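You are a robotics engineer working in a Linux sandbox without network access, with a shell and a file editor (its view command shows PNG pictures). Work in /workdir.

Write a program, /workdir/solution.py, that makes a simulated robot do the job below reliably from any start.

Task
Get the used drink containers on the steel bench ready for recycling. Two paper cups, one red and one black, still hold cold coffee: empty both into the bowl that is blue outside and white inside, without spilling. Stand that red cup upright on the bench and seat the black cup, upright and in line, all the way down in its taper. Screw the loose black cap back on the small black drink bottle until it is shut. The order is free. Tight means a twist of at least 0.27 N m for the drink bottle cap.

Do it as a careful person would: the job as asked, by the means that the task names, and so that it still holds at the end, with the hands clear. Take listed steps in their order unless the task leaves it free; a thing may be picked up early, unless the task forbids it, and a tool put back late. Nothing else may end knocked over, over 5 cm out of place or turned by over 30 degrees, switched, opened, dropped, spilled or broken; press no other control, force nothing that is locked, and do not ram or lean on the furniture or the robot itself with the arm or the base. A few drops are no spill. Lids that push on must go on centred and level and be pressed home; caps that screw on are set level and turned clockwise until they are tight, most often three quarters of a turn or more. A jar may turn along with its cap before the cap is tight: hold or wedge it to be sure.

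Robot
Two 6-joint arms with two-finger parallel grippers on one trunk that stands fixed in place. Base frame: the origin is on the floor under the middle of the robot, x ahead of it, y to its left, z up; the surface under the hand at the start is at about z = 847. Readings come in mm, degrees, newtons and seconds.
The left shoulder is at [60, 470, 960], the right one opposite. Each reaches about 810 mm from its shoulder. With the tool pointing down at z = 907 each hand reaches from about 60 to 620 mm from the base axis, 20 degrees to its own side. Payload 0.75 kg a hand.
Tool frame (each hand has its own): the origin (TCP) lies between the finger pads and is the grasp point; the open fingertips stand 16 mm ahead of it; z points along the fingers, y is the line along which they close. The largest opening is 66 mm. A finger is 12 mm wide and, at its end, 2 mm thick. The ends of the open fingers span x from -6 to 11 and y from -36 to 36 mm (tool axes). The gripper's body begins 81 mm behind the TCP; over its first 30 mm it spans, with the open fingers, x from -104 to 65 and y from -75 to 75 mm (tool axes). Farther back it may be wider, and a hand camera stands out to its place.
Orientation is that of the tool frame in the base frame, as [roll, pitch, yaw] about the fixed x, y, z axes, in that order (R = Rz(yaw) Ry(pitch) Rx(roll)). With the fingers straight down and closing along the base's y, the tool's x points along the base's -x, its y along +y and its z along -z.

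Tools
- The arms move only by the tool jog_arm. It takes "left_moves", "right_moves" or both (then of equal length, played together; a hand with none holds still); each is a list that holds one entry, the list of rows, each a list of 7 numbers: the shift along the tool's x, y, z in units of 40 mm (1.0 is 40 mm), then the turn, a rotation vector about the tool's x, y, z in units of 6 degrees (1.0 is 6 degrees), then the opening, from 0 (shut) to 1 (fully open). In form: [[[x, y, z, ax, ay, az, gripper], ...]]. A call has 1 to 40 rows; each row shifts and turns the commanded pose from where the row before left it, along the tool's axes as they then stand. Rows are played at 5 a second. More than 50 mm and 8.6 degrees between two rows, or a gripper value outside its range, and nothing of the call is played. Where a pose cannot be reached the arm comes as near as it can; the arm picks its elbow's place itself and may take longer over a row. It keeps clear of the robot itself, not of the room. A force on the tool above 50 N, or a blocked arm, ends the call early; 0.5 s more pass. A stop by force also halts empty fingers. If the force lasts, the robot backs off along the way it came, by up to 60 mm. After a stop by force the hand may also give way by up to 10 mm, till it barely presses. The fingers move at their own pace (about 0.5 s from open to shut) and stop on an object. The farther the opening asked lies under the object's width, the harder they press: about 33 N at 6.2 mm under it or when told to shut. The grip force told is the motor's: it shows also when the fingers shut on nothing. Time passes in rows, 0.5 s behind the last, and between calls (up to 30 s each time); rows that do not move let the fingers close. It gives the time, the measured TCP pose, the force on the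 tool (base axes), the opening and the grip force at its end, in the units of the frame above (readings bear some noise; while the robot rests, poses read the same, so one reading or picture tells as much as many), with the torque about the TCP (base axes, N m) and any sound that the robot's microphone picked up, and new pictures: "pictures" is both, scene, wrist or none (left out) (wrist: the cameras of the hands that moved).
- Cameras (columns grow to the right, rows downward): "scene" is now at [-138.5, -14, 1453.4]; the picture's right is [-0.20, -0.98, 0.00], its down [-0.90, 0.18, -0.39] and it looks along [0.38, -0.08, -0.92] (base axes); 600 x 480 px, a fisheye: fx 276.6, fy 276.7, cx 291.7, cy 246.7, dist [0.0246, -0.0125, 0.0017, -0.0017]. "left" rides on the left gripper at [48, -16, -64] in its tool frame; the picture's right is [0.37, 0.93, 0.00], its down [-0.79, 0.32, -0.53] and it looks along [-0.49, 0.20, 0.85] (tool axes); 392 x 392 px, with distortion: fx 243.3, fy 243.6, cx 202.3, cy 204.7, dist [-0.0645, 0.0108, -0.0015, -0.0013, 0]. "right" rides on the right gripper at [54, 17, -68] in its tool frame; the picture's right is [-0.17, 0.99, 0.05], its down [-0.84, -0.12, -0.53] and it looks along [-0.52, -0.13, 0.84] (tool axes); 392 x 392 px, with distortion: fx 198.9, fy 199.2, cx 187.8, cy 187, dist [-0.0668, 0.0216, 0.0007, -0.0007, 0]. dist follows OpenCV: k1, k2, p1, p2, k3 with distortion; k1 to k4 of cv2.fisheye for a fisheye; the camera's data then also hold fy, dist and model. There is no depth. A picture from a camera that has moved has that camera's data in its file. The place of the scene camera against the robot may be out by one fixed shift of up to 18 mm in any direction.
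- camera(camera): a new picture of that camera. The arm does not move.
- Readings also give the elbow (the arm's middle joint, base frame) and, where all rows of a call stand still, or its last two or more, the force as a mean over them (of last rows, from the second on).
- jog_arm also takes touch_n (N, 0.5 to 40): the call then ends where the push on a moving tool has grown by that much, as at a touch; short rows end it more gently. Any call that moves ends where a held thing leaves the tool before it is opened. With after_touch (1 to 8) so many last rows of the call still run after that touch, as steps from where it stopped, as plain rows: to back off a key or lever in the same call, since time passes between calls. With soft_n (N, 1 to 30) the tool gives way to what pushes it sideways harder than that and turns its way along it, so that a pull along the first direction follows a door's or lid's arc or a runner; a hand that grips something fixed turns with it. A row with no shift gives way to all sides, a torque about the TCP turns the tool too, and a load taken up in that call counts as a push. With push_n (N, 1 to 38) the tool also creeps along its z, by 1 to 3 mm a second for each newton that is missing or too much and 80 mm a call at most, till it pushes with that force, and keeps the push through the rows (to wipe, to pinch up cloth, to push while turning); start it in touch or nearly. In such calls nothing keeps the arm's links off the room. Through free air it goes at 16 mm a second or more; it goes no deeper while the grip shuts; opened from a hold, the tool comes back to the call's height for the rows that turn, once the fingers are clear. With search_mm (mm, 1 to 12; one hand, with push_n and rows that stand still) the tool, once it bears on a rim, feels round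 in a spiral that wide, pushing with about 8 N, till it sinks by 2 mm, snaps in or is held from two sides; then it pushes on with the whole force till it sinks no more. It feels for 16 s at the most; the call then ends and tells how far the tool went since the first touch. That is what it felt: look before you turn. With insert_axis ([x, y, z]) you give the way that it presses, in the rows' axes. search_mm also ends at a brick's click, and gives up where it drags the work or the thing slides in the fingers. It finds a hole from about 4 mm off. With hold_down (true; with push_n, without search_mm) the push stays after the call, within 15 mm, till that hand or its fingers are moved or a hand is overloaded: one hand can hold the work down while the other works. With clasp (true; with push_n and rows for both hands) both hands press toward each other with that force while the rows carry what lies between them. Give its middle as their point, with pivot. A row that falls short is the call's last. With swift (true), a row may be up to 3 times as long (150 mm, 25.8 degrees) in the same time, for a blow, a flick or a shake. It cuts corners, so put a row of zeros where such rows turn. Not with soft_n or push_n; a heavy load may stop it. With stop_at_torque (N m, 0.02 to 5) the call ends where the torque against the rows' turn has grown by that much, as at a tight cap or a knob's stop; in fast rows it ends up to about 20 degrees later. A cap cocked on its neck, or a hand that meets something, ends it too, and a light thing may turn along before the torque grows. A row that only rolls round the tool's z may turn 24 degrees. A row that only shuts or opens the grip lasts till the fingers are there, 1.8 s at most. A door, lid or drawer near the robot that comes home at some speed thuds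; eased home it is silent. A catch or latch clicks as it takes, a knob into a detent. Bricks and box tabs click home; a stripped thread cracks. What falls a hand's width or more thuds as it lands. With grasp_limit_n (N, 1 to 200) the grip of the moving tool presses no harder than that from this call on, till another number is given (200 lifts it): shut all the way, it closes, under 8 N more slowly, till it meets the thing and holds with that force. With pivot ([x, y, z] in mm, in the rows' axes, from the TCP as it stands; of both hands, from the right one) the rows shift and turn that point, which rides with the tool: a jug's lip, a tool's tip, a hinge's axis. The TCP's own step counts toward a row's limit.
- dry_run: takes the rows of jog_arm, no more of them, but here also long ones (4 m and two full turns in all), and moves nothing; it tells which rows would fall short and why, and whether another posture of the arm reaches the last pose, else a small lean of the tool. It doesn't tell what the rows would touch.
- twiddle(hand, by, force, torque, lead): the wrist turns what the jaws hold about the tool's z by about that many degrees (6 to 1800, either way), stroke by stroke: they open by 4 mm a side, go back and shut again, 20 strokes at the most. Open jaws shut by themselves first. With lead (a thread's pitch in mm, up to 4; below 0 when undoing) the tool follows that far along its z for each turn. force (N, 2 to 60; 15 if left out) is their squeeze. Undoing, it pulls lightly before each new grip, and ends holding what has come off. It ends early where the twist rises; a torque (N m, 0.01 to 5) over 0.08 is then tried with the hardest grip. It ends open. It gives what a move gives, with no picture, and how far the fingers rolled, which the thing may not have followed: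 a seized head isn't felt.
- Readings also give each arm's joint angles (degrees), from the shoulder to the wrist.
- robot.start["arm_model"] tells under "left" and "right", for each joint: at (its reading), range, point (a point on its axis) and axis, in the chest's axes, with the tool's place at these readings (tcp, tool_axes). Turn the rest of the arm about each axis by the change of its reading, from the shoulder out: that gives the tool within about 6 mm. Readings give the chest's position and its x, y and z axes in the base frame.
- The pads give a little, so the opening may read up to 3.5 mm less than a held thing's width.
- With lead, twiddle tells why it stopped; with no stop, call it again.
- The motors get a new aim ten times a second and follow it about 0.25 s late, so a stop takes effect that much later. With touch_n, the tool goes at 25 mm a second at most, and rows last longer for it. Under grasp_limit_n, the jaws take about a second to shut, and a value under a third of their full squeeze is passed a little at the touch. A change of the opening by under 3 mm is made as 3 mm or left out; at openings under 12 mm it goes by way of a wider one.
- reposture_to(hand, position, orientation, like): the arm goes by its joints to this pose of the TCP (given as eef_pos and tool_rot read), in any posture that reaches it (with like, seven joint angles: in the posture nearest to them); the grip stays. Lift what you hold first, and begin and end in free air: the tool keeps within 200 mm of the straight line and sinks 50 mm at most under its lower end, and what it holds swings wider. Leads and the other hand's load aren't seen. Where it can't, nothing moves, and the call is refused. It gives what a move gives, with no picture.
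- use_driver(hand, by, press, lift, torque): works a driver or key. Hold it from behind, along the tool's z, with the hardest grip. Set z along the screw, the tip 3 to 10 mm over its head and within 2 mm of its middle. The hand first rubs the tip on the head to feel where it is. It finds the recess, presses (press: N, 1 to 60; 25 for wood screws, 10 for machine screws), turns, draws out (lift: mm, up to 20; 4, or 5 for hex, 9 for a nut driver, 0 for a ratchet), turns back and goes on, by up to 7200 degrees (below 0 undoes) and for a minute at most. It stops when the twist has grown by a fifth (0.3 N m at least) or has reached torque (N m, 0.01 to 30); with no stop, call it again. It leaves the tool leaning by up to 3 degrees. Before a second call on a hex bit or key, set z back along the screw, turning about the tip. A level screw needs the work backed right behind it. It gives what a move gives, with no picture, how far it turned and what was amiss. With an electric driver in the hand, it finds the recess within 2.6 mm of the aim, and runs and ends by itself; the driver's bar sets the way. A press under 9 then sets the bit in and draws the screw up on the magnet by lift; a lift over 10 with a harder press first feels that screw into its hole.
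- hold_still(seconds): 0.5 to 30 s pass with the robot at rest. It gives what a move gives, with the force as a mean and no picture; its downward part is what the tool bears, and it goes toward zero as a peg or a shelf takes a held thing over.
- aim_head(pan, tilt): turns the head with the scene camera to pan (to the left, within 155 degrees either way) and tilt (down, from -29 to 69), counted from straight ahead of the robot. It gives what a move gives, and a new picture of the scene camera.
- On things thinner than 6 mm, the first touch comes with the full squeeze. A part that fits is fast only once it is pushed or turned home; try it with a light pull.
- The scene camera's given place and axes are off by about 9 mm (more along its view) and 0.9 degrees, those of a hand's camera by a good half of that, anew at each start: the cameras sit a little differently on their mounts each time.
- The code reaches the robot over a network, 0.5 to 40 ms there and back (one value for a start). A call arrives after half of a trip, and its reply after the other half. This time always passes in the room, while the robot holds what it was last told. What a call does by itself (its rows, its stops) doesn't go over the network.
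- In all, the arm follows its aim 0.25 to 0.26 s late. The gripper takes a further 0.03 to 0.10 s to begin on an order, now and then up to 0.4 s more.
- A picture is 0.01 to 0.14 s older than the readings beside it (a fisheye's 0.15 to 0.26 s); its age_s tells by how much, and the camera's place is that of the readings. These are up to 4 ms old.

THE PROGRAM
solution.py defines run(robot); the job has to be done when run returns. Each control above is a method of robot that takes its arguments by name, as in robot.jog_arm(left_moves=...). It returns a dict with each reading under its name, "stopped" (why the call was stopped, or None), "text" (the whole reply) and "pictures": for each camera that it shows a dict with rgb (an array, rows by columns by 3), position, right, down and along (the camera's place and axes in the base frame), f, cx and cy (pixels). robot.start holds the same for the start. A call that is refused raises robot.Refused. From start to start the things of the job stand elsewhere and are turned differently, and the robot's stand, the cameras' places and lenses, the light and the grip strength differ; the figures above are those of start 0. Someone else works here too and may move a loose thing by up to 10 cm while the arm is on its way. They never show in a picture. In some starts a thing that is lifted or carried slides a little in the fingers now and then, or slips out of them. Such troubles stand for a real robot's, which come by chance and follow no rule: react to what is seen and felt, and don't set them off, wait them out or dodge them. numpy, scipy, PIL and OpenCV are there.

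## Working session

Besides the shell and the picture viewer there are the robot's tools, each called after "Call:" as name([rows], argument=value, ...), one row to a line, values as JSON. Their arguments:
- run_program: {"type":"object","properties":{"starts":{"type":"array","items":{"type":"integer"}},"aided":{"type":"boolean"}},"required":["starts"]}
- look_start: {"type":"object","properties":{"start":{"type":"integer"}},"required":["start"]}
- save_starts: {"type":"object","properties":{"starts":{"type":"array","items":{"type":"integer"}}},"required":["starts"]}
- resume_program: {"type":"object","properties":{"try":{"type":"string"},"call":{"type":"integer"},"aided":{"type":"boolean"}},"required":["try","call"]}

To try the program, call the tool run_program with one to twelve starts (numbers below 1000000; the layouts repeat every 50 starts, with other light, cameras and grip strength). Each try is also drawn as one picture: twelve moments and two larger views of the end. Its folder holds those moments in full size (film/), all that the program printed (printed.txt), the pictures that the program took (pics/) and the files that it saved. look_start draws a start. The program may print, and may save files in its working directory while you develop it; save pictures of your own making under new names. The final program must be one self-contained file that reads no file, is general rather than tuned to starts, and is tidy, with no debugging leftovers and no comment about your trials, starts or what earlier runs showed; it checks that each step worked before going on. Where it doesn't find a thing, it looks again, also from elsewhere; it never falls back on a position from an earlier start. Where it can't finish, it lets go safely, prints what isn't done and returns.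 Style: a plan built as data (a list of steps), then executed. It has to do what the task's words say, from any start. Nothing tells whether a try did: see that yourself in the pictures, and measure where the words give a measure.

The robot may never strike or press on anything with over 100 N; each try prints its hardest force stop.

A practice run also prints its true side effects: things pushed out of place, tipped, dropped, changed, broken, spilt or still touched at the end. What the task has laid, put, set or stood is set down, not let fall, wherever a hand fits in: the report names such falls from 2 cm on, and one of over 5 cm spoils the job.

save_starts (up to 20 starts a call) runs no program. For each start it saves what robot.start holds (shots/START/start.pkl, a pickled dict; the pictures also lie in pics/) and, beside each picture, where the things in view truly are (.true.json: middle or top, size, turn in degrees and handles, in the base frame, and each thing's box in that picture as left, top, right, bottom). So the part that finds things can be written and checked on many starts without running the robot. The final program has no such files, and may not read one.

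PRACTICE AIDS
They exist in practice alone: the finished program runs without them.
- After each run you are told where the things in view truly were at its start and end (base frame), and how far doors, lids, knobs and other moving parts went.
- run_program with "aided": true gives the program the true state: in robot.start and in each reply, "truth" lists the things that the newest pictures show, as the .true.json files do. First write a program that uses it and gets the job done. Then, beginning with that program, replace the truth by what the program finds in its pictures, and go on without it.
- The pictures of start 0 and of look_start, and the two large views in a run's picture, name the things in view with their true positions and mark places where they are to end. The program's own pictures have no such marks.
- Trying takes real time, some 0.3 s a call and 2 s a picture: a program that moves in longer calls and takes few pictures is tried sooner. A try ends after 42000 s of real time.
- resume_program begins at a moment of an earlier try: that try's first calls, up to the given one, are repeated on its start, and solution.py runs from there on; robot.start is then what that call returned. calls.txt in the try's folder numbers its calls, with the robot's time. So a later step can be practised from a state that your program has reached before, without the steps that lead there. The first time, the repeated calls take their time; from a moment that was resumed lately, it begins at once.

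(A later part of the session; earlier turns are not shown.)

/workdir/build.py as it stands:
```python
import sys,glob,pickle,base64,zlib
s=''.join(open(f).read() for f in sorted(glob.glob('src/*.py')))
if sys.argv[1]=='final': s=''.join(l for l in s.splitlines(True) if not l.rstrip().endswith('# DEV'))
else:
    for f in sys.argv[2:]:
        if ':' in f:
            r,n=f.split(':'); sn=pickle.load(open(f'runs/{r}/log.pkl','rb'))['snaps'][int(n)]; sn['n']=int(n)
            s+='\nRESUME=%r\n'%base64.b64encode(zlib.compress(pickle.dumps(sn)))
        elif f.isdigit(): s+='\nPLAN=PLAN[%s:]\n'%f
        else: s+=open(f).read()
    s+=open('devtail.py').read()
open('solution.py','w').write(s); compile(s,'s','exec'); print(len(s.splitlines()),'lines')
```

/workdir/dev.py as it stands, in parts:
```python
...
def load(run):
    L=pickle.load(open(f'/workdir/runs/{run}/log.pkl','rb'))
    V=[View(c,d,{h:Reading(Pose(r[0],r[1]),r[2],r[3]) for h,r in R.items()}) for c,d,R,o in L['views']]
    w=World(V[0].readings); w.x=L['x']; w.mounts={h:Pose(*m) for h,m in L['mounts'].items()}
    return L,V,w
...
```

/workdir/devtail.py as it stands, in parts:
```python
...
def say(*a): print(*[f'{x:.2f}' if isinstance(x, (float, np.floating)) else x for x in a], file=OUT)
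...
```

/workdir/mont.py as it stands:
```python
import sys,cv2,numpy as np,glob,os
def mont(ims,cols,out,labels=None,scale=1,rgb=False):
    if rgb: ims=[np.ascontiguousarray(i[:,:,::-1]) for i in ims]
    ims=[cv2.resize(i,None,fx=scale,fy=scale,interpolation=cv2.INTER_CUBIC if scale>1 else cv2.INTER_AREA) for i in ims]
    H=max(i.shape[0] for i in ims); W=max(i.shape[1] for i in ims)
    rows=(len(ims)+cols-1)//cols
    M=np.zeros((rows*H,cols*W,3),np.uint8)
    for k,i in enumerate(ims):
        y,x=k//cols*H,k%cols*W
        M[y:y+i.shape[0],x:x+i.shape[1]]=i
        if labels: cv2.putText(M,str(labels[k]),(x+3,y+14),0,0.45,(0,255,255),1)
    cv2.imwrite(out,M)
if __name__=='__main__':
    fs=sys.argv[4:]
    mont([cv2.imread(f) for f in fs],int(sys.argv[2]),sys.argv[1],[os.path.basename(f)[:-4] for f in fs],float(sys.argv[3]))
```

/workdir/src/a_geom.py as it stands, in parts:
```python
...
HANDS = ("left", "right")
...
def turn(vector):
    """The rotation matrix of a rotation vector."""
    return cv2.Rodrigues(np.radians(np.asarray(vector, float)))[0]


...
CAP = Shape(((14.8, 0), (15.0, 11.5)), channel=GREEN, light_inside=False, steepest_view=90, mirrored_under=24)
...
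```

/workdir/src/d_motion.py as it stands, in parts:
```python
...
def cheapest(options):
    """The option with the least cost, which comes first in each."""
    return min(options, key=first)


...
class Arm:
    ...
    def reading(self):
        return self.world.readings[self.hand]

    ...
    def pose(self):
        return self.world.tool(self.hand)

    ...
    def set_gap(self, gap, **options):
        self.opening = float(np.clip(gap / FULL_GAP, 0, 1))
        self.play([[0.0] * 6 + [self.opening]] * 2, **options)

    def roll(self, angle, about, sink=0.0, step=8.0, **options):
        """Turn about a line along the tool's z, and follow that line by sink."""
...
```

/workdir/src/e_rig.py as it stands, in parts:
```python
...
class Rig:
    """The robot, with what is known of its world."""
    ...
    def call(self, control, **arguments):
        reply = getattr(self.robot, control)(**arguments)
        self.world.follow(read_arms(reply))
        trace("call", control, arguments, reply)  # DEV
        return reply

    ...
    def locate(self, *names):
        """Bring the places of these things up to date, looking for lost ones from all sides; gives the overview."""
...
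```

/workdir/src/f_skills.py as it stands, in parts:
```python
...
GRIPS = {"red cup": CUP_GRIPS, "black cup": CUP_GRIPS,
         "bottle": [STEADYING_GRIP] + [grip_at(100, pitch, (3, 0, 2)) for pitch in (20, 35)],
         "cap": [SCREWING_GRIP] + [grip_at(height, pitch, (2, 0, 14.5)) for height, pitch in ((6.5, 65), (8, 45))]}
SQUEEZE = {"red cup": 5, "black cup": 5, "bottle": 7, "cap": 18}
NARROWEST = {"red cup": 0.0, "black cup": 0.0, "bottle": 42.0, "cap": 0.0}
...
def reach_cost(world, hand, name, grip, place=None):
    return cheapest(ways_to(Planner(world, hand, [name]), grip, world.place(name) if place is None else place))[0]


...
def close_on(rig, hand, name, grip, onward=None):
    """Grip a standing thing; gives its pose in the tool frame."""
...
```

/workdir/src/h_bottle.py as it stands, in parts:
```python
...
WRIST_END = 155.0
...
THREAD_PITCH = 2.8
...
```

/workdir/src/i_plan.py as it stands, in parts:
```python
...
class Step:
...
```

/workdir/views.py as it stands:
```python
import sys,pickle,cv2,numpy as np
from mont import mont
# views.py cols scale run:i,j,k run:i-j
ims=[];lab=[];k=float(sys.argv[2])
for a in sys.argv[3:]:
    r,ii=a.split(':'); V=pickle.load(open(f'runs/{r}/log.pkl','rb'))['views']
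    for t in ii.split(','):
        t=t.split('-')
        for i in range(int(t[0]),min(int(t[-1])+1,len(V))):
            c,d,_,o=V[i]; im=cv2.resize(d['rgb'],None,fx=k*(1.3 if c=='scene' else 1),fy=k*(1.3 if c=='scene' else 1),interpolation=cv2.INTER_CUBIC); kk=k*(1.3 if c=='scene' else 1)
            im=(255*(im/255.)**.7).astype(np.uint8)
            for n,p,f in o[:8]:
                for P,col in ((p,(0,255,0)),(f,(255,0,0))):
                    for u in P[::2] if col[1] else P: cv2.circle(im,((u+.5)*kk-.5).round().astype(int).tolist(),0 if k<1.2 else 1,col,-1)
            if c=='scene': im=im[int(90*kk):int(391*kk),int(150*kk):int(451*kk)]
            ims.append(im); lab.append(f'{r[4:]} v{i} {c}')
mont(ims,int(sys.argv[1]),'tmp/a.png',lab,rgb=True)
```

```bash
cd /workdir
awk '/STEP .* seating/{f=1} f' runs/035_start34/out.txt | grep -v settle | cut -c1-330 | head -40; python3 - <<'E'
import pickle,numpy as np
for run in ('035_start34','034_start77','016_start8','016_start27','017_start35'):
    L=pickle.load(open(f'/workdir/runs/{run}/log.pkl','rb')); C=[c for c in L['calls'] if 'clock' in c[2]]
    k=[i for i,c in enumerate(C) if 'crack' in c[2]['text']][0]; print(run)
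    for c,a,r in C[k-5:k+3]:
        T=[(t['centre'],t['tilt'],t.get('yaw')) for t in r.get('truth',[]) if 'bottle' in t['name']]
        print(' ',round(r['clock']),[x[0] if 'moves' in x else (x,a[x]) for x in a],'L',r['left_finger_gap'],r['left_finger_force'],r['left_contact_force'],'R',r['right_finger_gap'],r['right_finger_force'],r['right_contact_force'],T[:1],'CRACK' if 'crack' in r['text'] else '')
E
```

```text
STEP 124 seating right
  c125 picture v36 right
    sight v36 right cap ag 0.96 seen 0.59 chi -0 [ 0.1 -0.1  0.3  0.0  0.3  0.0]  
  c126 t175 w242/23  r 5r  z1035.7 F [-13.9 -12.2  -7.4] gap 29.80 15.80  
  c127 picture v37 right
    sight v37 right mouth ag 1.00 seen 0.81 chi 0 [ 1.5  2.1 -0.1]  
  c128 t175 w244/23  r 1r  z1034.3 F [16.7 12.2  6.9] gap 29.80 15.70  
  c129 picture v38 right
    sight v38 right mouth ag 1.00 seen 0.68 chi 0 [0.8 2.2 2.1]  
  c130 t177 w248/23  r 7r  z1030.3 F [15.6 11.1  5.4] gap 29.80 16.30  
  over v39 TRUE cap-bottle [ 2.0  0.0 92.0] yaw -13.0 -83.0 tilt 0 1 est err [ 5.8 -1.5 -1.8]
  c132 t178 w250/23  r 1r  z1028.1 F [15.0  9.8  5.1] gap 29.80 15.70  
 touch 4 2.63
  c133 t179 w251/23  r 1r  z1025.0 F [13.7 10.7  5.1] gap 29.80 16.20  
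 touch 7 5.73
  c134 t180 w253/23  r 1r  z1021.4 F [0.1 1.0 5.3] gap 29.80 15.60  
 touch 10 9.28
  c135 t180 w254/23  r 1r  z1020.4 F [3.1 4.5 9.3] gap 29.80 15.50  
 touch 13 10.29
  c136 t181 w256/23  r 2r  z1019.0 F [ 8.2  8.0 18.9] gap 29.80 15.80  
 touch 16 11.61
  c137 t182 w257/23  r 2r  z1018.9 F [ 7.1  7.6 21.0] gap 29.80 16.50  
 touch 19 11.59
  c138 t183 w259/23  r 1r  z1018.9 F [ 5.6  5.6 14.2] gap 29.80 16.30  
  edge 157.41 v40 TRUE cap-bottle [ 1.0  0.0 81.0] yaw -10.0 -83.0 tilt 1 0 est err [ 5.8 -3.5 -1.8]
  c140 t188 w271/23  r 20r {'stop_at_torque': 0.15} z1016.8 F [-0.8 -0.4  2.6] gap 29.80 16.40 stopped in row 20 (left hand): the held thing left the tool; the commanded pose is now the measured one TEXT heard: crack | stopped in row 20 (left hand): the held thing left the tool; the commanded pose is now the measured one
  turned 6.51 v41 TRUE cap-bottle [ 0.0  0.0 80.0] yaw -10.0 121.0 tilt 1 1 est err [ 4.8 -3.5 -1.8]
  c142 t193 w281/23  r 22r  z1019.1 F [-9.5 -8.3 -4.7] gap 29.80 15.90  
  c143 t195 w284/23  r 6r  z1040.1 F [ 0.4  0.7 -8.9] gap 29.80 15.80  
  c144 picture v42 right
    sight v42 right cap ag 1.00 seen 0.42 chi -0 [ 0.1 -0.1 -0.5  0.0  0.1  0.0]  
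  c145 t197 w288/23  r 8r  z1042.3 F [-15.6 -10.9  -8.4] gap 29.80 15.80  
  c146 picture v43 right
    sight v43 right mouth ag 0.97 seen 0.76 chi 0 [2.2 4.4 1.8]  
  c147 t198 w290/23  r 1r  z1042.5 F [15.8 13.4  7.3] gap 29.80 15.50  
  c148 picture v44 right
    sight v44 right mouth ag 1.00 seen 0.78 chi 0 [1.9 4.2 2.1]  
  c149 t200 w294/23  r 7r  z1036.5 F [15.1 11.9  5.4] gap 29.80 15.60  
  c150 t201 w295/23  r 1r  z1034.5 F [-0.6 -1.1  2.2] gap 29.80 15.90  
  c151 t202 w297/23  r 1r  z1031.3 F [ 0.7 -0.5  3.9] gap 29.80 15.90  
035_start34
  180 ['r'] L 43.3 4.7 [3.2, -6.8, -2.4] R 29.8 15.6 [0.1, 1.0, 5.3] [([370.0, -219.0, 925.0], 0, -13.0)] 
  180 ['r'] L 43.3 4.2 [2.9, -5.9, -3.5] R 29.8 15.5 [3.1, 4.5, 9.3] [([370.0, -217.0, 926.0], 0, -10.0)] 
  181 ['r'] L 43.1 3.7 [0.2, 1.8, -0.8] R 29.8 15.8 [8.2, 8.0, 18.9] [([370.0, -217.0, 925.0], 0, -10.0)] 
  182 ['r'] L 43.3 4.2 [-1.0, 2.7, -1.6] R 29.8 16.5 [7.1, 7.6, 21.0] [([370.0, -217.0, 925.0], 1, -10.0)] 
  183 ['r'] L 43.3 3.9 [-0.7, 3.1, -1.6] R 29.8 16.3 [5.6, 5.6, 14.2] [([370.0, -217.0, 925.0], 1, -10.0)] 
  188 ['r', ('stop_at_torque', 0.15)] L 42.1 0.1 [-2.5, 5.4, 0.0] R 29.8 16.4 [-0.8, -0.4, 2.6] [([371.0, -217.0, 925.0], 1, -10.0)] CRACK
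  193 ['r'] L 41.9 0.0 [1.4, -2.2, 1.2] R 29.8 15.9 [-9.5, -8.3, -4.7] [([373.0, -218.0, 925.0], 1, 3.0)] 
  195 ['r'] L 42.1 0.5 [-0.2, -1.2, 0.2] R 29.8 15.8 [0.4, 0.7, -8.9] [([373.0, -218.0, 925.0], 1, 3.0)] 
034_start77
  391 ['r'] L 44.5 5.4 [0.1, 9.4, 2.8] R 29.8 16.1 [6.2, 9.6, 15.2] [([319.0, -80.0, 927.0], 0, 71.0)] 
  391 ['r'] L 44.5 5.6 [-0.1, 8.7, 3.5] R 29.8 16.6 [8.2, 14.2, 20.5] [([319.0, -80.0, 927.0], 0, 71.0)] 
  392 ['r'] L 44.5 5.9 [0.5, 9.4, 4.0] R 29.8 16.5 [7.6, 11.9, 21.7] [([319.0, -80.0, 927.0], 0, 71.0)] 
  393 ['r'] L 44.5 5.6 [0.4, 10.0, 4.4] R 29.8 16.4 [7.4, 12.9, 16.7] [([319.0, -80.0, 927.0], 0, 71.0)] 
  398 ['r', ('stop_at_torque', 0.15)] L 44.5 5.4 [-1.7, 14.1, 4.7] R 29.8 16.0 [9.3, 14.3, 18.3] [([319.0, -80.0, 927.0], 0, 71.0)] 
  399 ['l', ('grasp_limit_n', 16)] L 41.0 8.5 [0.2, 2.0, 2.9] R 29.8 15.8 [8.0, 14.5, 16.9] [([320.0, -80.0, 927.0], 0, 72.0)] CRACK
016_start8
  386 ['l'] L 30.1 10.1 [-14.2, 13.7, -8.8] R 40.5 21.6 [-1.3, -2.9, -5.2] [([393.0, 175.0, 945.0], 1, 60.0)] 
  387 ['l'] L 30.1 10.0 [-15.7, 13.1, -8.9] R 40.5 21.2 [-1.6, -1.9, -4.0] [([392.0, 175.0, 945.0], 1, 60.0)] 
  388 ['l'] L 30.1 9.6 [2.1, -3.5, 6.0] R 40.5 21.2 [-1.0, -1.7, -5.1] [([391.0, 176.0, 945.0], 1, 60.0)] 
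  388 ['l'] L 30.1 10.0 [-0.7, -0.6, 5.1] R 40.5 21.4 [-1.7, -1.7, -4.0] [([391.0, 176.0, 945.0], 1, 60.0)] 
  389 ['l'] L 30.1 9.7 [2.2, -2.9, 7.8] R 40.5 21.3 [-1.0, -2.0, -4.4] [([391.0, 176.0, 945.0], 1, 60.0)] 
  390 ['l'] L 30.1 9.5 [13.1, -13.0, 7.6] R 39.0 24.6 [3.4, 3.1, -4.0] [([391.0, 176.0, 945.0], 1, 60.0)] CRACK
  391 ['l'] L 30.1 10.2 [7.8, -6.5, 16.1] R 38.9 24.4 [6.6, 7.0, -6.5] [([392.0, 175.0, 944.0], 0, 60.0)] 
  392 ['l'] L 30.1 10.1 [9.7, -8.7, 20.7] R 38.9 24.4 [2.4, 1.3, -6.1] [([393.0, 174.0, 943.0], 0, 60.0)] 
016_start27
  255 ['r'] L 65.9 0.0 [0.9, 0.2, 4.4] R 65.9 0.1 [-15.3, -7.0, 0.1] [([452.0, -119.0, 927.0], 0, 166.0)] 
  256 ['r'] L 65.9 0.1 [-0.7, 0.4, 4.3] R 65.9 0.0 [-14.4, -7.3, 0.6] [([452.0, -119.0, 927.0], 0, 166.0)] 
  258 ['r'] L 65.9 0.1 [0.0, -0.4, 4.4] R 65.9 0.0 [-14.9, -7.5, 1.1] [([452.0, -119.0, 927.0], 0, 166.0)] 
  259 ['r'] L 65.9 0.2 [0.3, 0.1, 4.1] R 65.9 0.1 [-15.7, -5.5, 1.6] [([452.0, -119.0, 927.0], 0, 166.0)] 
  260 ['r'] L 65.9 0.0 [0.4, -0.3, 4.9] R 65.9 0.0 [-15.1, -6.0, 0.8] [([452.0, -119.0, 927.0], 0, 166.0)] 
  262 ['r', ('grasp_limit_n', 25)] L 65.9 0.0 [-0.1, 0.3, 4.0] R 38.6 19.2 [-12.5, -6.0, 1.9] [([452.0, -119.0, 928.0], 0, 166.0)] CRACK
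  263 ['r'] L 65.9 0.0 [0.5, -0.9, 4.4] R 36.2 20.2 [-1.6, 0.5, -10.0] [([454.0, -119.0, 936.0], 0, 166.0)] 
  267 ['r'] L 65.9 0.1 [0.5, -0.4, 3.8] R 36.2 19.7 [14.5, 9.1, -4.2] [([317.0, -72.0, 942.0], 2, -178.0)] 
017_start35
  171 ['r'] L 42.8 6.5 [0.8, -13.0, -2.0] R 29.7 16.5 [13.8, 24.5, 7.6] [([301.0, -59.0, 929.0], 1, -159.0)] 
  172 ['r'] L 42.8 6.1 [0.6, -13.3, -2.1] R 29.7 16.3 [-9.8, -16.2, -6.9] [([301.0, -59.0, 929.0], 1, -159.0)] 
  174 ['r'] L 42.8 6.4 [1.1, -12.0, -2.7] R 29.7 15.8 [11.1, 19.4, 4.3] [([301.0, -59.0, 929.0], 1, -159.0)] 
  175 ['l', ('grasp_limit_n', 9)] L 41.9 7.2 [1.7, -15.0, -1.0] R 29.7 16.2 [10.2, 19.1, 4.4] [([301.0, -59.0, 929.0], 0, -159.0)] 
  176 ['l', ('grasp_limit_n', 11)] L 40.9 8.6 [1.1, -13.9, -2.5] R 29.7 16.1 [10.0, 18.1, 3.1] [([301.0, -59.0, 929.0], 1, -159.0)] 
  177 ['l', ('grasp_limit_n', 13)] L 38.4 11.8 [0.7, -13.7, -0.2] R 29.7 16.0 [10.4, 18.9, 3.2] [([301.0, -59.0, 930.0], 1, -159.0)] CRACK
  178 ['l', ('grasp_limit_n', 15)] L 35.2 15.0 [0.4, -14.0, -2.8] R 29.7 16.1 [10.3, 19.6, 4.6] [([301.0, -59.0, 930.0], 1, -159.0)] 
```

```bash
cd /workdir && cat > exp_tail.py <<'E'

def last(): return [c for c in DEVS['calls'] if 'clock' in c[2]][-1][2]
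def exp_ramp(rig):
    rig.locate('bottle')
    _, hand, grip = cheapest((reach_cost(rig.world, hand, 'bottle', grip) + 3 * i, hand, grip) for hand in HANDS for i, grip in enumerate(GRIPS['bottle']))
    SQUEEZE['bottle'] = 4; NARROWEST['bottle'] = 0
    close_on(rig, hand, 'bottle', grip); holder = rig.arms[hand]
    say('RAMP', 4, holder.reading.gap, holder.reading.squeeze)
    for limit in (5, 6, 7, 8, 9, 10, 11, 12, 13, 14, 15, 16, 18, 20, 23, 26, 30, 35):
        holder.set_gap(0, grasp_limit_n=limit); a = last()['text']
        rig.call('hold_still', seconds=1.5); crack = 'crack' in a + last()['text']
        say('RAMP', limit, holder.reading.gap, holder.reading.squeeze, 'CRACK' if crack else '')
        if crack: break
PLAN = [PLAN[0], Step('exp', exp_ramp)]
E
python3 build.py dev exp_tail.py
```

```text
1970 lines
```

Call:
run_program(starts=[77,35,81,53,56,34,26,82,59,63], aided=true)

```text
start 77: the program ran to its end; ended at 92 s after 59 calls; force stops 0; side effects: litter bottle broken; picture: runs/036_start77/film.png
truly, at the start (base frame, mm): used paper cup middle [321.0, 31.0, 875.0], turned -158.0 degrees; used bowl middle [476.0, 28.0, 880.0], turned -7.0 degrees; steel bench top top [635.0, 426.0, 846.0], turned -90.0 degrees; used paper cup middle [340.0, 132.0, 875.0], turned -178.0 degrees; empty drink bottle middle [452.0, -119.0, 927.0], turned 166.0 degrees; drink bottle cap middle [385.0, -168.0, 852.0], turned -129.0 degrees; used fork middle [461.0, 321.0, 857.0], turned -123.0 degrees; used teaspoon middle [548.0, 274.0, 853.0], turned -111.0 degrees
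truly, at the end (base frame, mm): used paper cup middle [321.0, 31.0, 875.0], turned -158.0 degrees; used bowl middle [476.0, 28.0, 880.0], turned -7.0 degrees; steel bench top top [635.0, 426.0, 846.0], turned -90.0 degrees; used paper cup middle [340.0, 132.0, 875.0], turned -178.0 degrees; empty drink bottle middle [451.0, -120.0, 927.0], turned 165.0 degrees; used fork middle [461.0, 321.0, 857.0], turned -123.0 degrees; drink bottle cap middle [385.0, -168.0, 852.0], turned -129.0 degrees; used teaspoon middle [548.0, 274.0, 853.0], turned -111.0 degrees
All steps are done.

start 35: the program ran to its end; ended at 98 s after 64 calls; force stops 0; side effects: litter bottle broken; picture: runs/036_start35/film.png
truly, at the start (base frame, mm): used paper cup middle [284.0, 48.0, 877.0], turned -81.0 degrees; used bowl middle [442.0, -62.0, 882.0], turned -67.0 degrees; steel bench top top [620.0, 395.0, 848.0], turned -92.0 degrees; used paper cup middle [376.0, 280.0, 877.0], turned 179.0 degrees; empty drink bottle middle [568.0, -153.0, 929.0], turned -87.0 degrees; drink bottle cap middle [356.0, -178.0, 854.0], turned -127.0 degrees; used fork middle [520.0, 327.0, 859.0], turned -115.0 degrees
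truly, at the end (base frame, mm): used paper cup middle [284.0, 48.0, 877.0], turned -81.0 degrees; used bowl middle [442.0, -62.0, 882.0], turned -67.0 degrees; steel bench top top [620.0, 395.0, 848.0], turned -92.0 degrees; used paper cup middle [376.0, 280.0, 877.0], turned 179.0 degrees; empty drink bottle middle [567.0, -152.0, 929.0], turned -87.0 degrees; used fork middle [520.0, 327.0, 859.0], turned -115.0 degrees; drink bottle cap middle [356.0, -178.0, 854.0], turned -127.0 degrees
truly, parts that move: steel bench drawer slides from 0 (shut) to 605 (open) mm: 0 at the start, 0 to 0 on the way, 0 at the end; dryer start button slides from 0 (shut) to 4 (open) mm: -0 at the start, -0 to -0 on the way, -0 at the end
All steps are done.

start 81: the program ran to its end; ended at 100 s after 62 calls; force stops 0; side effects: litter bottle broken; picture: runs/036_start81/film.png
truly, at the start (base frame, mm): used paper cup middle [461.0, 90.0, 870.0], turned -10.0 degrees; used bowl middle [569.0, 28.0, 874.0], turned -93.0 degrees; steel bench top top [709.0, 422.0, 840.0], turned -97.0 degrees; used paper cup middle [527.0, 269.0, 870.0], turned 104.0 degrees; empty drink bottle middle [555.0, -182.0, 921.0], turned -4.0 degrees; drink bottle cap middle [391.0, -142.0, 846.0], turned -78.0 degrees
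truly, at the end (base frame, mm): used paper cup middle [461.0, 90.0, 870.0], turned -10.0 degrees; used bowl middle [569.0, 28.0, 874.0], turned -93.0 degrees; steel bench top top [709.0, 422.0, 840.0], turned -97.0 degrees; used paper cup middle [527.0, 269.0, 870.0], turned 104.0 degrees; empty drink bottle middle [557.0, -181.0, 921.0], turned -5.0 degrees
truly, parts that move: dryer start button slides from 0 (shut) to 4 (open) mm: -0 at the start, -0 to -0 on the way, -0 at the end
All steps are done.

start 53: the program ran to its end; ended at 97 s after 63 calls; force stops 0; side effects: litter bottle broken; picture: runs/036_start53/film.png
truly, at the start (base frame, mm): used paper cup middle [364.0, -37.0, 888.0], turned 166.0 degrees; used bowl middle [501.0, 147.0, 893.0], turned -172.0 degrees; steel bench top top [597.0, 476.0, 859.0], turned -87.0 degrees; used paper cup middle [309.0, 114.0, 888.0], turned -91.0 degrees; empty drink bottle middle [435.0, -44.0, 940.0], turned 174.0 degrees; drink bottle cap middle [377.0, -128.0, 865.0], turned -78.0 degrees; used fork middle [448.0, 394.0, 870.0], turned -68.0 degrees; used teaspoon middle [549.0, 413.0, 866.0], turned -85.0 degrees
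truly, at the end (base frame, mm): used paper cup middle [364.0, -37.0, 888.0], turned 166.0 degrees; used bowl middle [501.0, 147.0, 893.0], turned -172.0 degrees; steel bench top top [597.0, 476.0, 859.0], turned -87.0 degrees; used paper cup middle [309.0, 114.0, 888.0], turned -91.0 degrees; empty drink bottle middle [435.0, -44.0, 940.0], turned 175.0 degrees; used fork middle [448.0, 394.0, 870.0], turned -68.0 degrees; used teaspoon middle [549.0, 413.0, 866.0], turned -85.0 degrees
All steps are done.

start 56: the program ran to its end; ended at 85 s after 50 calls; force stops 0; side effects: litter bottle broken; picture: runs/036_start56/film.png
truly, at the start (base frame, mm): used paper cup middle [269.0, 52.0, 885.0], turned -170.0 degrees; used bowl middle [451.0, 71.0, 890.0], turned 112.0 degrees; steel bench top top [613.0, 487.0, 856.0], turned -89.0 degrees; used paper cup middle [352.0, 268.0, 885.0], turned 105.0 degrees; empty drink bottle middle [307.0, -66.0, 937.0], turned 150.0 degrees; used fork middle [438.0, 398.0, 867.0], turned -108.0 degrees; drink bottle cap middle [384.0, -96.0, 862.0], turned -92.0 degrees; used teaspoon middle [538.0, 414.0, 863.0], turned -98.0 degrees
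truly, at the end (base frame, mm): used paper cup middle [269.0, 52.0, 885.0], turned -170.0 degrees; used bowl middle [451.0, 71.0, 890.0], turned 112.0 degrees; steel bench top top [613.0, 487.0, 856.0], turned -89.0 degrees; used paper cup middle [352.0, 268.0, 885.0], turned 105.0 degrees; empty drink bottle middle [307.0, -66.0, 937.0], turned 149.0 degrees; used fork middle [438.0, 398.0, 867.0], turned -108.0 degrees; used teaspoon middle [538.0, 414.0, 863.0], turned -98.0 degrees
All steps are done.

start 34: the program ran to its end; ended at 97 s after 62 calls; force stops 0; side effects: litter bottle broken; picture: runs/036_start34/film.png
truly, at the start (base frame, mm): used paper cup middle [370.0, -148.0, 873.0], turned 147.0 degrees; used bowl middle [552.0, 81.0, 878.0], turned 102.0 degrees; steel bench top top [616.0, 451.0, 844.0], turned -84.0 degrees; used paper cup middle [375.0, 158.0, 873.0], turned -6.0 degrees; empty drink bottle middle [540.0, -210.0, 925.0], turned -45.0 degrees; drink bottle cap middle [444.0, -166.0, 850.0], turned -103.0 degrees; used fork middle [526.0, 286.0, 854.0], turned -97.0 degrees
truly, at the end (base frame, mm): used paper cup middle [370.0, -148.0, 873.0], turned 147.0 degrees; used bowl middle [552.0, 81.0, 878.0], turned 102.0 degrees; steel bench top top [616.0, 451.0, 844.0], turned -84.0 degrees; used paper cup middle [375.0, 158.0, 873.0], turned -6.0 degrees; empty drink bottle middle [542.0, -210.0, 925.0], turned -47.0 degrees; used fork middle [526.0, 286.0, 854.0], turned -97.0 degrees
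All steps are done.

start 26: the program ran to its end; ended at 94 s after 58 calls; force stops 0; side effects: litter bottle broken; picture: runs/036_start26/film.png
truly, at the start (base frame, mm): used paper cup middle [355.0, -28.0, 880.0], turned -37.0 degrees; used bowl middle [551.0, 5.0, 885.0], turned -111.0 degrees; steel bench top top [645.0, 356.0, 851.0], turned -85.0 degrees; used paper cup middle [413.0, 121.0, 880.0], turned -35.0 degrees; empty drink bottle middle [459.0, -178.0, 932.0], turned 106.0 degrees; drink bottle cap middle [456.0, -243.0, 857.0], turned -113.0 degrees; used fork middle [532.0, 283.0, 862.0], turned -103.0 degrees
truly, at the end (base frame, mm): used paper cup middle [355.0, -28.0, 880.0], turned -37.0 degrees; used bowl middle [551.0, 5.0, 885.0], turned -111.0 degrees; steel bench top top [645.0, 356.0, 851.0], turned -85.0 degrees; used paper cup middle [413.0, 121.0, 880.0], turned -35.0 degrees; empty drink bottle middle [459.0, -178.0, 932.0], turned 107.0 degrees; drink bottle cap middle [456.0, -243.0, 857.0], turned -113.0 degrees; used fork middle [532.0, 283.0, 862.0], turned -103.0 degrees
truly, parts that move: steel bench drawer slides from 0 (shut) to 605 (open) mm: 0 at the start, 0 to 0 on the way, 0 at the end
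All steps are done.

start 82: the program ran to its end; ended at 99 s after 67 calls; force stops 0; side effects: litter bottle broken; picture: runs/036_start82/film.png
truly, at the start (base frame, mm): used paper cup middle [372.0, -37.0, 887.0], turned -6.0 degrees; used bowl middle [519.0, -20.0, 892.0], turned 166.0 degrees; steel bench top top [652.0, 393.0, 858.0], turned -92.0 degrees; used paper cup middle [431.0, 179.0, 887.0], turned -70.0 degrees; empty drink bottle middle [386.0, -257.0, 939.0], turned -135.0 degrees; drink bottle cap middle [376.0, -180.0, 864.0], turned -110.0 degrees; used fork middle [478.0, 264.0, 869.0], turned -45.0 degrees
truly, at the end (base frame, mm): used paper cup middle [372.0, -37.0, 887.0], turned -6.0 degrees; used bowl middle [519.0, -20.0, 892.0], turned 166.0 degrees; steel bench top top [652.0, 393.0, 858.0], turned -92.0 degrees; used paper cup middle [431.0, 179.0, 887.0], turned -70.0 degrees; empty drink bottle middle [387.0, -255.0, 939.0], turned -135.0 degrees; used fork middle [478.0, 264.0, 869.0], turned -45.0 degrees; drink bottle cap middle [376.0, -180.0, 864.0], turned -110.0 degrees
truly, parts that move: steel bench drawer slides from 0 (shut) to 605 (open) mm: 0 at the start, 0 to 0 on the way, 0 at the end
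All steps are done.

start 59: the program ran to its end; ended at 99 s after 64 calls; force stops 0; side effects: litter bottle broken; picture: runs/036_start59/film.png
truly, at the start (base frame, mm): used paper cup middle [437.0, 59.0, 889.0], turned 104.0 degrees; used bowl middle [661.0, 136.0, 894.0], turned 160.0 degrees; steel bench top top [721.0, 500.0, 860.0], turned -87.0 degrees; used paper cup middle [426.0, 167.0, 889.0], turned -59.0 degrees; empty drink bottle middle [722.0, -173.0, 941.0], turned -76.0 degrees; drink bottle cap middle [515.0, -112.0, 866.0], turned -36.0 degrees
truly, at the end (base frame, mm): used paper cup middle [437.0, 59.0, 889.0], turned 104.0 degrees; used bowl middle [661.0, 136.0, 894.0], turned 160.0 degrees; steel bench top top [721.0, 500.0, 860.0], turned -87.0 degrees; used paper cup middle [426.0, 167.0, 889.0], turned -59.0 degrees; empty drink bottle middle [723.0, -173.0, 941.0], turned -76.0 degrees
truly, parts that move: dryer start button slides from 0 (shut) to 4 (open) mm: -0 at the start, -0 to -0 on the way, -0 at the end
All steps are done.

start 63: the program ran to its end; ended at 125 s after 86 calls; force stops 0; side effects: none; picture: runs/036_start63/film.png
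truly, at the start (base frame, mm): used paper cup middle [312.0, -62.0, 887.0], turned 83.0 degrees; used bowl middle [531.0, -49.0, 892.0], turned 83.0 degrees; steel bench top top [618.0, 431.0, 858.0], turned -87.0 degrees; used paper cup middle [334.0, 62.0, 887.0], turned 81.0 degrees; empty drink bottle middle [619.0, -241.0, 939.0], turned 1.0 degrees; drink bottle cap middle [390.0, -169.0, 864.0], turned -74.0 degrees; used fork middle [495.0, 288.0, 869.0], turned -72.0 degrees
truly, at the end (base frame, mm): used paper cup middle [312.0, -62.0, 887.0], turned 83.0 degrees; used bowl middle [531.0, -49.0, 892.0], turned 83.0 degrees; steel bench top top [618.0, 431.0, 858.0], turned -87.0 degrees; used paper cup middle [334.0, 62.0, 887.0], turned 81.0 degrees; empty drink bottle middle [620.0, -239.0, 939.0], turned 1.0 degrees; used fork middle [495.0, 288.0, 869.0], turned -72.0 degrees; drink bottle cap middle [390.0, -169.0, 864.0], turned -74.0 degrees
truly, parts that move: steel bench drawer slides from 0 (shut) to 605 (open) mm: 0 at the start, 0 to 0 on the way, 0 at the end; dryer start button slides from 0 (shut) to 4 (open) mm: -0 at the start, -0 to -0 on the way, -0 at the end
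All steps are done.
```

```bash
cd /workdir && for R in runs/036_*; do echo -n "$R "; grep RAMP $R/out.txt | awk '{printf "%s:%s/%s%s ",$2,$3+0,$4+0,$5} END{print ""}'; done
```

```text
runs/036_start26 4:43/8.4 5:43.4/4.7 6:43.4/4.5 7:43.4/4.7 8:42.7/5.7 9:41.8/7.1 10:41.1/7.6 11:39.8/8.4 12:37.6/10.4CRACK 
runs/036_start34 4:46.6/3.2 5:46.5/3.1 6:44.9/6.3 7:44.9/5.5 8:44.9/6.2 9:44.2/8.3 10:44.2/7.8 11:44/8.4 12:43.1/10.6 13:43.1/10.4 14:41.7/11.9 15:40.5/12.8CRACK 
runs/036_start35 4:43.9/0.8 5:43.9/4.5 6:43.9/4.9 7:43.9/4.3 8:43.5/5.4 9:42.6/7.4 10:41.9/6.9 11:40/9 12:38/9.8CRACK 
runs/036_start53 4:42.2/11.9 5:41.8/5.6 6:41.8/6.1 7:41.8/5.3 8:41.8/5.9 9:41/7.2 10:40.3/7.6 11:38.9/8.5 12:36.6/10CRACK 
runs/036_start56 4:44.1/1.3 5:43.2/5.1 6:43.2/4.2 7:43.2/4.4 8:42.6/6.1 9:41.8/7.5 10:41.2/7.9 11:39.4/7.9CRACK 
runs/036_start59 4:45/2.5 5:45.4/3.4 6:45.4/3.8 7:44.8/4.4 8:44.1/6 9:43.3/7.2 10:42.6/7.8 11:40.7/8.4 12:38.4/10.2CRACK 
runs/036_start63 4:47.9/4.5 5:47.9/4.2 6:47.9/3.9 7:47.5/5.5 8:47.2/7.9 9:47.2/7.9 10:47.2/7.9 11:46.9/10.8 12:46.9/10.6 13:46.9/11.7 14:46.5/15 15:46.5/14.2 16:46.5/14.3 18:46.2/17.2 20:46.2/17.1 23:46.2/17.1 26:45.5/23.3 30:45.2/29.3 35:45.2/29.1 
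runs/036_start77 4:45.5/3.2 5:44.5/4.8 6:44.5/4.1 7:44.5/4.9 8:44/5.1 9:43.2/7.3 10:43.2/7.4 11:41.5/8.2 12:39.2/10CRACK 
runs/036_start81 4:44.2/2.3 5:44.5/3 6:43.5/4.1 7:43.2/5.4 8:42.8/5.8 9:42.2/7.3 10:41.1/7.5 11:39.8/8.3 12:37.7/10CRACK 
runs/036_start82 4:44.8/3.8 5:44.5/3.1 6:44.1/4.5 7:44.1/4.6 8:43.3/6.1 9:42.6/7.5 10:42.6/7.8 11:42.6/8.6 12:41.4/9.7 13:39.5/10.7 14:38.8/12.2CRACK 
```

```bash
cd /workdir
cat build.py; cat > exp_tail.py <<'E'

def last(): return [c for c in DEVS['calls'] if 'clock' in c[2]][-1][2]
def exp_turn(rig):
    arm = rig.arms['right']; grip = rig.world.held['right'][1]
    say('grip', grip(CAP.middle), grip.axis, arm.pose.axis, arm.wound, arm.trim)
    total = WRIST_END - arm.wound
    for i in range(5):
        arm.roll(total / 5, grip(CAP.middle), THREAD_PITCH / 5, stop_at_torque=0.15); r = last()
        say('R', r['right_eef_pos'], r['right_contact_force'], 'L', r['left_eef_pos'], r['left_contact_force'], r['left_finger_gap'], r['left_finger_force'], [(t['centre'], t['tilt']) for t in r['truth'] if 'bottle' in t['name']])
    raise SystemExit
def run(robot):
    with contextlib.suppress(SystemExit): exp_turn(Rig(robot))
E
python3 build.py dev exp_tail.py 035_start34:138
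```

```text
import sys,glob,pickle,base64,zlib
s=''.join(open(f).read() for f in sorted(glob.glob('src/*.py')))
if sys.argv[1]=='final': s=''.join(l for l in s.splitlines(True) if not l.rstrip().endswith('# DEV'))
else:
    for f in sys.argv[2:]:
        if ':' in f:
            r,n=f.split(':'); sn=pickle.load(open(f'runs/{r}/log.pkl','rb'))['snaps'][int(n)]; sn['n']=int(n)
            s+='\nRESUME=%r\n'%base64.b64encode(zlib.compress(pickle.dumps(sn)))
        elif f.isdigit(): s+='\nPLAN=PLAN[%s:]\n'%f
        else: s+=open(f).read()
    s+=open('devtail.py').read()
open('solution.py','w').write(s); compile(s,'s','exec'); print(len(s.splitlines()),'lines')
1970 lines
```

Call:
resume_program(try="035_start34", call=138, aided=true)

```text
start 34: the program ran to its end; ended at 191 s after 5 calls; force stops 0; side effects: litter bottle broken; litter bottle is still touched; litter bottle/cap is still touched; picture: runs/037_start34/film.png
truly, at the start (base frame, mm): used paper cup middle [370.0, -148.0, 873.0], turned 147.0 degrees; used bowl middle [552.0, 81.0, 878.0], turned 102.0 degrees; steel bench top top [616.0, 451.0, 844.0], turned -84.0 degrees; used paper cup middle [375.0, 158.0, 873.0], turned -6.0 degrees; empty drink bottle middle [540.0, -210.0, 925.0], turned -45.0 degrees; drink bottle cap middle [444.0, -166.0, 850.0], turned -103.0 degrees; used fork middle [526.0, 286.0, 854.0], turned -97.0 degrees
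truly, at the end (base frame, mm): used paper cup middle [370.0, -148.0, 873.0], turned 147.0 degrees; used bowl middle [552.0, 81.0, 878.0], turned 102.0 degrees; steel bench top top [616.0, 451.0, 844.0], turned -84.0 degrees; used paper cup middle [375.0, 158.0, 873.0], turned -6.0 degrees; empty drink bottle middle [371.0, -217.0, 925.0], turned -10.0 degrees; drink bottle cap middle [372.0, -218.0, 1005.0], turned 121.0 degrees
```

```bash
cd /workdir && cut -c1-260 runs/037_start34/out.txt; python3 views.py 3 1.2 035_start34:39,40,41
```

```text
grip [ 0.4 -0.2 12.6] [-0.0  0.0 -1.0] [ 0.0  0.0 -1.0] -0.80 [ 0.0 -0.1  0.1  0.0 -0.0  0.0]
  c139 t184 w190/0  r 4r {'stop_at_torque': 0.15} z1018.9 F [ 4.5  4.1 10.7] gap 29.80 16.30  
R [372.6, -224.1, 1018.9] [4.5, 4.1, 10.7] L [375.8, -220.9, 941.4] [-0.9, 1.6, -1.2] 43.30 3.50 [([371.0, -217.0, 925.0], 1), ([372.0, -217.0, 1006.0], 1)]
  c140 t186 w193/0  r 4r {'stop_at_torque': 0.15} z1018.1 F [ 7.2  7.1 14.6] gap 29.80 15.90  
R [372.9, -224.8, 1018.1] [7.2, 7.1, 14.6] L [375.9, -220.8, 941.4] [-0.2, 1.3, -1.4] 43.30 4.00 [([371.0, -217.0, 925.0], 1), ([372.0, -217.0, 1006.0], 1)]
  c141 t187 w195/0  r 4r {'stop_at_torque': 0.15} z1017.9 F [ 4.5  5.4 11.9] gap 29.80 16.10  
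R [372.5, -225.0, 1017.9] [4.5, 5.4, 11.9] L [375.8, -220.9, 941.4] [-0.4, 0.8, -1.7] 43.30 3.60 [([371.0, -217.0, 925.0], 1), ([372.0, -217.0, 1005.0], 1)]
  c142 t188 w198/0  r 4r {'stop_at_torque': 0.15} z1017.6 F [ 7.5  6.7 16.2] gap 29.80 16.30  
R [372.6, -224.8, 1017.6] [7.5, 6.7, 16.2] L [375.9, -220.8, 941.4] [-0.3, 1.6, -1.7] 43.30 3.40 [([371.0, -216.0, 925.0], 1), ([372.0, -217.0, 1005.0], 1)]
  c143 t191 w202/0  r 4r {'stop_at_torque': 0.15} z1017.2 F [-0.2 -0.5  2.6] gap 29.80 15.40 stopped in row 4 (left hand): the held thing left the tool; the commanded pose is now the measured one TEXT heard: crack | stopped in row 4 (left hand): the held thing
R [372.8, -225.3, 1017.2] [-0.2, -0.5, 2.6] L [375.8, -220.8, 942.6] [-1.0, 4.2, -0.4] 42.10 0.40 [([371.0, -217.0, 925.0], 1), ([372.0, -218.0, 1005.0], 1)]
```

View /workdir/tmp/a.png

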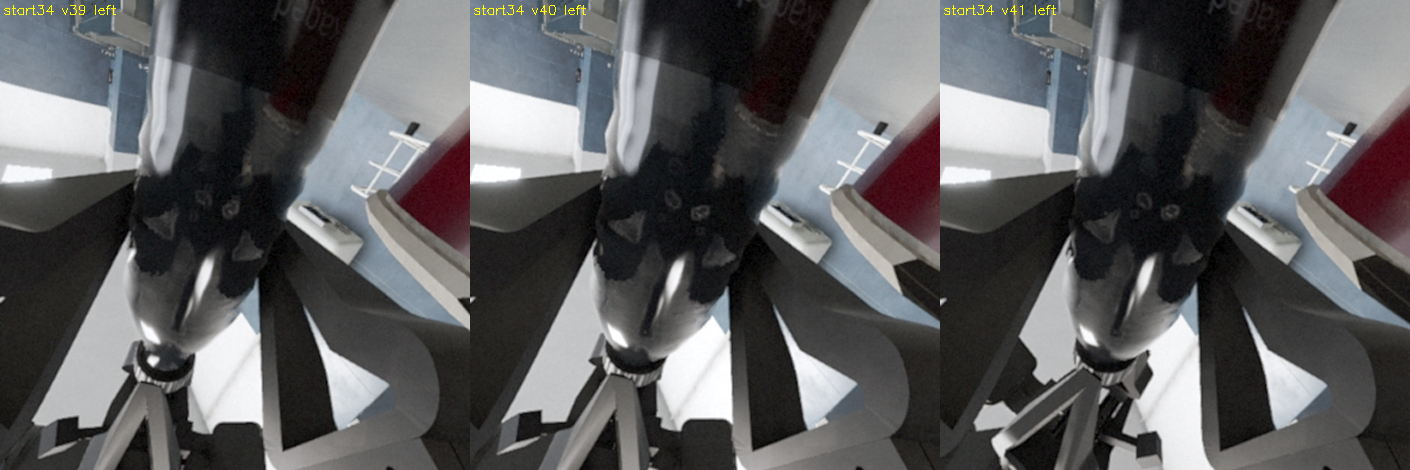

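```bash
cd /workdir && cat > exp_tail.py <<'E'

def last(): return [c for c in DEVS['calls'] if 'clock' in c[2]][-1][2]
def exp_turn(rig):
    arm = rig.arms['right']; grip = rig.world.held['right'][1]
    rig.arms['left'].set_gap(58)
    total = WRIST_END - arm.wound
    for i in range(5):
        arm.roll(total / 5, grip(CAP.middle), THREAD_PITCH / 5, stop_at_torque=0.15); r = last()
        print('R', r['right_eef_pos'], r['right_contact_force'], 'L', r['left_finger_gap'], r['left_finger_force'], [(t['centre'], t['tilt'], t['yaw']) for t in r['truth'] if 'bottle' in t['name']], 'crack' in r['text'])
def run(robot): exp_turn(Rig(robot))
E
python3 build.py dev exp_tail.py 035_start34:138
```

```text
1968 lines
```

Call:
resume_program(try="035_start34", call=138, aided=true)

```text
start 34: the program ran to its end; ended at 191 s after 6 calls; force stops 0; side effects: litter bottle/cap is still touched; picture: runs/038_start34/film.png
truly, at the start (base frame, mm): used paper cup middle [370.0, -148.0, 873.0], turned 147.0 degrees; used bowl middle [552.0, 81.0, 878.0], turned 102.0 degrees; steel bench top top [616.0, 451.0, 844.0], turned -84.0 degrees; used paper cup middle [375.0, 158.0, 873.0], turned -6.0 degrees; empty drink bottle middle [540.0, -210.0, 925.0], turned -45.0 degrees; drink bottle cap middle [444.0, -166.0, 850.0], turned -103.0 degrees; used fork middle [526.0, 286.0, 854.0], turned -97.0 degrees
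truly, at the end (base frame, mm): used paper cup middle [370.0, -148.0, 873.0], turned 147.0 degrees; used bowl middle [552.0, 81.0, 878.0], turned 102.0 degrees; steel bench top top [616.0, 451.0, 844.0], turned -84.0 degrees; used paper cup middle [375.0, 158.0, 873.0], turned -6.0 degrees; empty drink bottle middle [373.0, -215.0, 925.0], turned -21.0 degrees; drink bottle cap middle [373.0, -217.0, 1005.0], turned 122.0 degrees
R [373.6, -224.4, 1018.7] [3.7, 4.2, 10.5] L 58.2 0.0 [([372.0, -216.0, 925.0], 1, -14.0), ([373.0, -217.0, 1006.0], 1, -113.0)] False
R [373.6, -224.4, 1018.2] [4.2, 5.2, 11.9] L 58.2 0.0 [([372.0, -216.0, 925.0], 1, -16.0), ([373.0, -217.0, 1006.0], 1, -144.0)] False
R [374.0, -224.2, 1017.8] [11.1, 10.4, 17.0] L 58.2 0.1 [([373.0, -215.0, 925.0], 1, -19.0), ([373.0, -217.0, 1005.0], 1, -176.0)] False
R [373.8, -224.2, 1017.6] [7.9, 5.9, 11.7] L 58.2 0.2 [([373.0, -215.0, 925.0], 1, -21.0), ([373.0, -217.0, 1005.0], 1, 153.0)] False
R [373.6, -224.4, 1017.2] [11.9, 8.3, 14.9] L 58.2 0.1 [([373.0, -215.0, 925.0], 1, -21.0), ([373.0, -217.0, 1005.0], 1, 122.0)] False
```

```bash
cd /workdir && cat > exp_tail.py <<'E'

def last(): return [c for c in DEVS['calls'] if 'clock' in c[2]][-1][2]
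def exp_turn(rig):
    arm = rig.arms['right']; grip = rig.world.held['right'][1]
    total = WRIST_END - arm.wound
    for part in [0.2] * 4 + [0.025] * 9:
        arm.roll(total * part, grip(CAP.middle), THREAD_PITCH * part, stop_at_torque=0.15); r = last()
        print('%.0f' % arm.wound, r['right_eef_pos'], r['right_contact_force'], '%.2f' % arm.reading.twist, 'L', r['left_eef_pos'], r['left_tool_rot'], r['left_finger_gap'], r['left_finger_force'], [(t['centre'], t['tilt'], t['yaw']) for t in r['truth'] if 'bottle' in t['name']][0], 'crack' in r['text'])
def run(robot): exp_turn(Rig(robot))
E
python3 build.py dev exp_tail.py 035_start34:138
```

```text
1967 lines
```

Call:
resume_program(try="035_start34", call=138, aided=true)

```text
start 34: the program ran to its end; ended at 196 s after 13 calls; force stops 0; side effects: litter bottle broken; litter bottle is still touched; litter bottle/cap is still touched; picture: runs/039_start34/film.png
truly, at the start (base frame, mm): used paper cup middle [370.0, -148.0, 873.0], turned 147.0 degrees; used bowl middle [552.0, 81.0, 878.0], turned 102.0 degrees; steel bench top top [616.0, 451.0, 844.0], turned -84.0 degrees; used paper cup middle [375.0, 158.0, 873.0], turned -6.0 degrees; empty drink bottle middle [540.0, -210.0, 925.0], turned -45.0 degrees; drink bottle cap middle [444.0, -166.0, 850.0], turned -103.0 degrees; used fork middle [526.0, 286.0, 854.0], turned -97.0 degrees
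truly, at the end (base frame, mm): used paper cup middle [370.0, -148.0, 873.0], turned 147.0 degrees; used bowl middle [552.0, 81.0, 878.0], turned 102.0 degrees; steel bench top top [616.0, 451.0, 844.0], turned -84.0 degrees; used paper cup middle [375.0, 158.0, 873.0], turned -6.0 degrees; empty drink bottle middle [371.0, -217.0, 925.0], turned -10.0 degrees; drink bottle cap middle [372.0, -217.0, 1005.0], turned 118.0 degrees
30 [372.6, -224.1, 1018.9] [4.6, 4.2, 10.8] -0.02 L [375.8, -220.9, 941.4] [150.6, 84.0, 95.7] 43.3 3.5 ([371.0, -217.0, 925.0], 1, -10.0) False
61 [372.9, -224.8, 1018.1] [6.3, 6.5, 14.4] 0.06 L [375.9, -220.8, 941.4] [150.5, 84.0, 95.6] 43.3 4.0 ([371.0, -217.0, 925.0], 1, -10.0) False
92 [372.5, -225.2, 1017.9] [4.8, 5.7, 11.8] 0.03 L [375.8, -220.9, 941.4] [149.5, 84.0, 94.6] 43.3 3.6 ([371.0, -217.0, 925.0], 1, -10.0) False
123 [372.6, -225.0, 1017.6] [7.6, 6.8, 16.3] 0.01 L [375.9, -220.8, 941.5] [150.1, 84.0, 95.1] 43.3 3.4 ([371.0, -216.0, 925.0], 1, -10.0) False
127 [372.6, -224.9, 1017.5] [1.7, 3.0, 9.6] 0.06 L [376.0, -220.8, 941.4] [150.3, 84.0, 95.3] 43.3 4.3 ([371.0, -216.0, 925.0], 1, -10.0) False
131 [372.6, -224.9, 1017.5] [3.6, 3.5, 9.9] 0.05 L [376.0, -220.8, 941.5] [150.2, 84.0, 95.3] 43.3 4.0 ([371.0, -216.0, 925.0], 1, -10.0) False
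135 [372.6, -224.9, 1017.4] [6.3, 5.8, 14.5] 0.09 L [376.0, -220.8, 941.5] [150.2, 84.0, 95.3] 43.3 3.8 ([371.0, -216.0, 925.0], 1, -10.0) False
139 [372.6, -224.9, 1017.4] [6.1, 5.5, 13.4] 0.09 L [376.0, -220.8, 941.5] [150.2, 84.0, 95.3] 43.3 3.6 ([371.0, -216.0, 925.0], 1, -10.0) False
143 [372.5, -224.9, 1017.4] [6.3, 6.2, 13.6] 0.05 L [376.0, -220.8, 941.5] [150.2, 84.0, 95.3] 43.3 3.9 ([371.0, -216.0, 925.0], 1, -10.0) False
147 [372.5, -224.9, 1017.3] [9.1, 6.9, 12.9] 0.00 L [376.0, -220.8, 941.5] [150.2, 84.0, 95.3] 43.1 3.9 ([371.0, -216.0, 925.0], 1, -10.0) False
151 [372.8, -224.9, 1017.1] [-0.2, -1.6, 2.7] -0.01 L [376.1, -220.7, 942.2] [147.8, 84.0, 92.9] 42.3 0.3 ([371.0, -217.0, 925.0], 1, -10.0) True
154 [372.8, -225.0, 1017.1] [-2.7, -2.4, 0.6] 0.01 L [376.2, -220.7, 942.2] [147.8, 84.0, 92.9] 42.4 0.4 ([371.0, -217.0, 925.0], 1, -10.0) False
158 [372.8, -225.0, 1017.1] [2.3, 1.2, 3.0] -0.00 L [376.2, -220.7, 942.2] [147.8, 84.0, 92.9] 42.4 0.8 ([371.0, -217.0, 925.0], 1, -10.0) False
```

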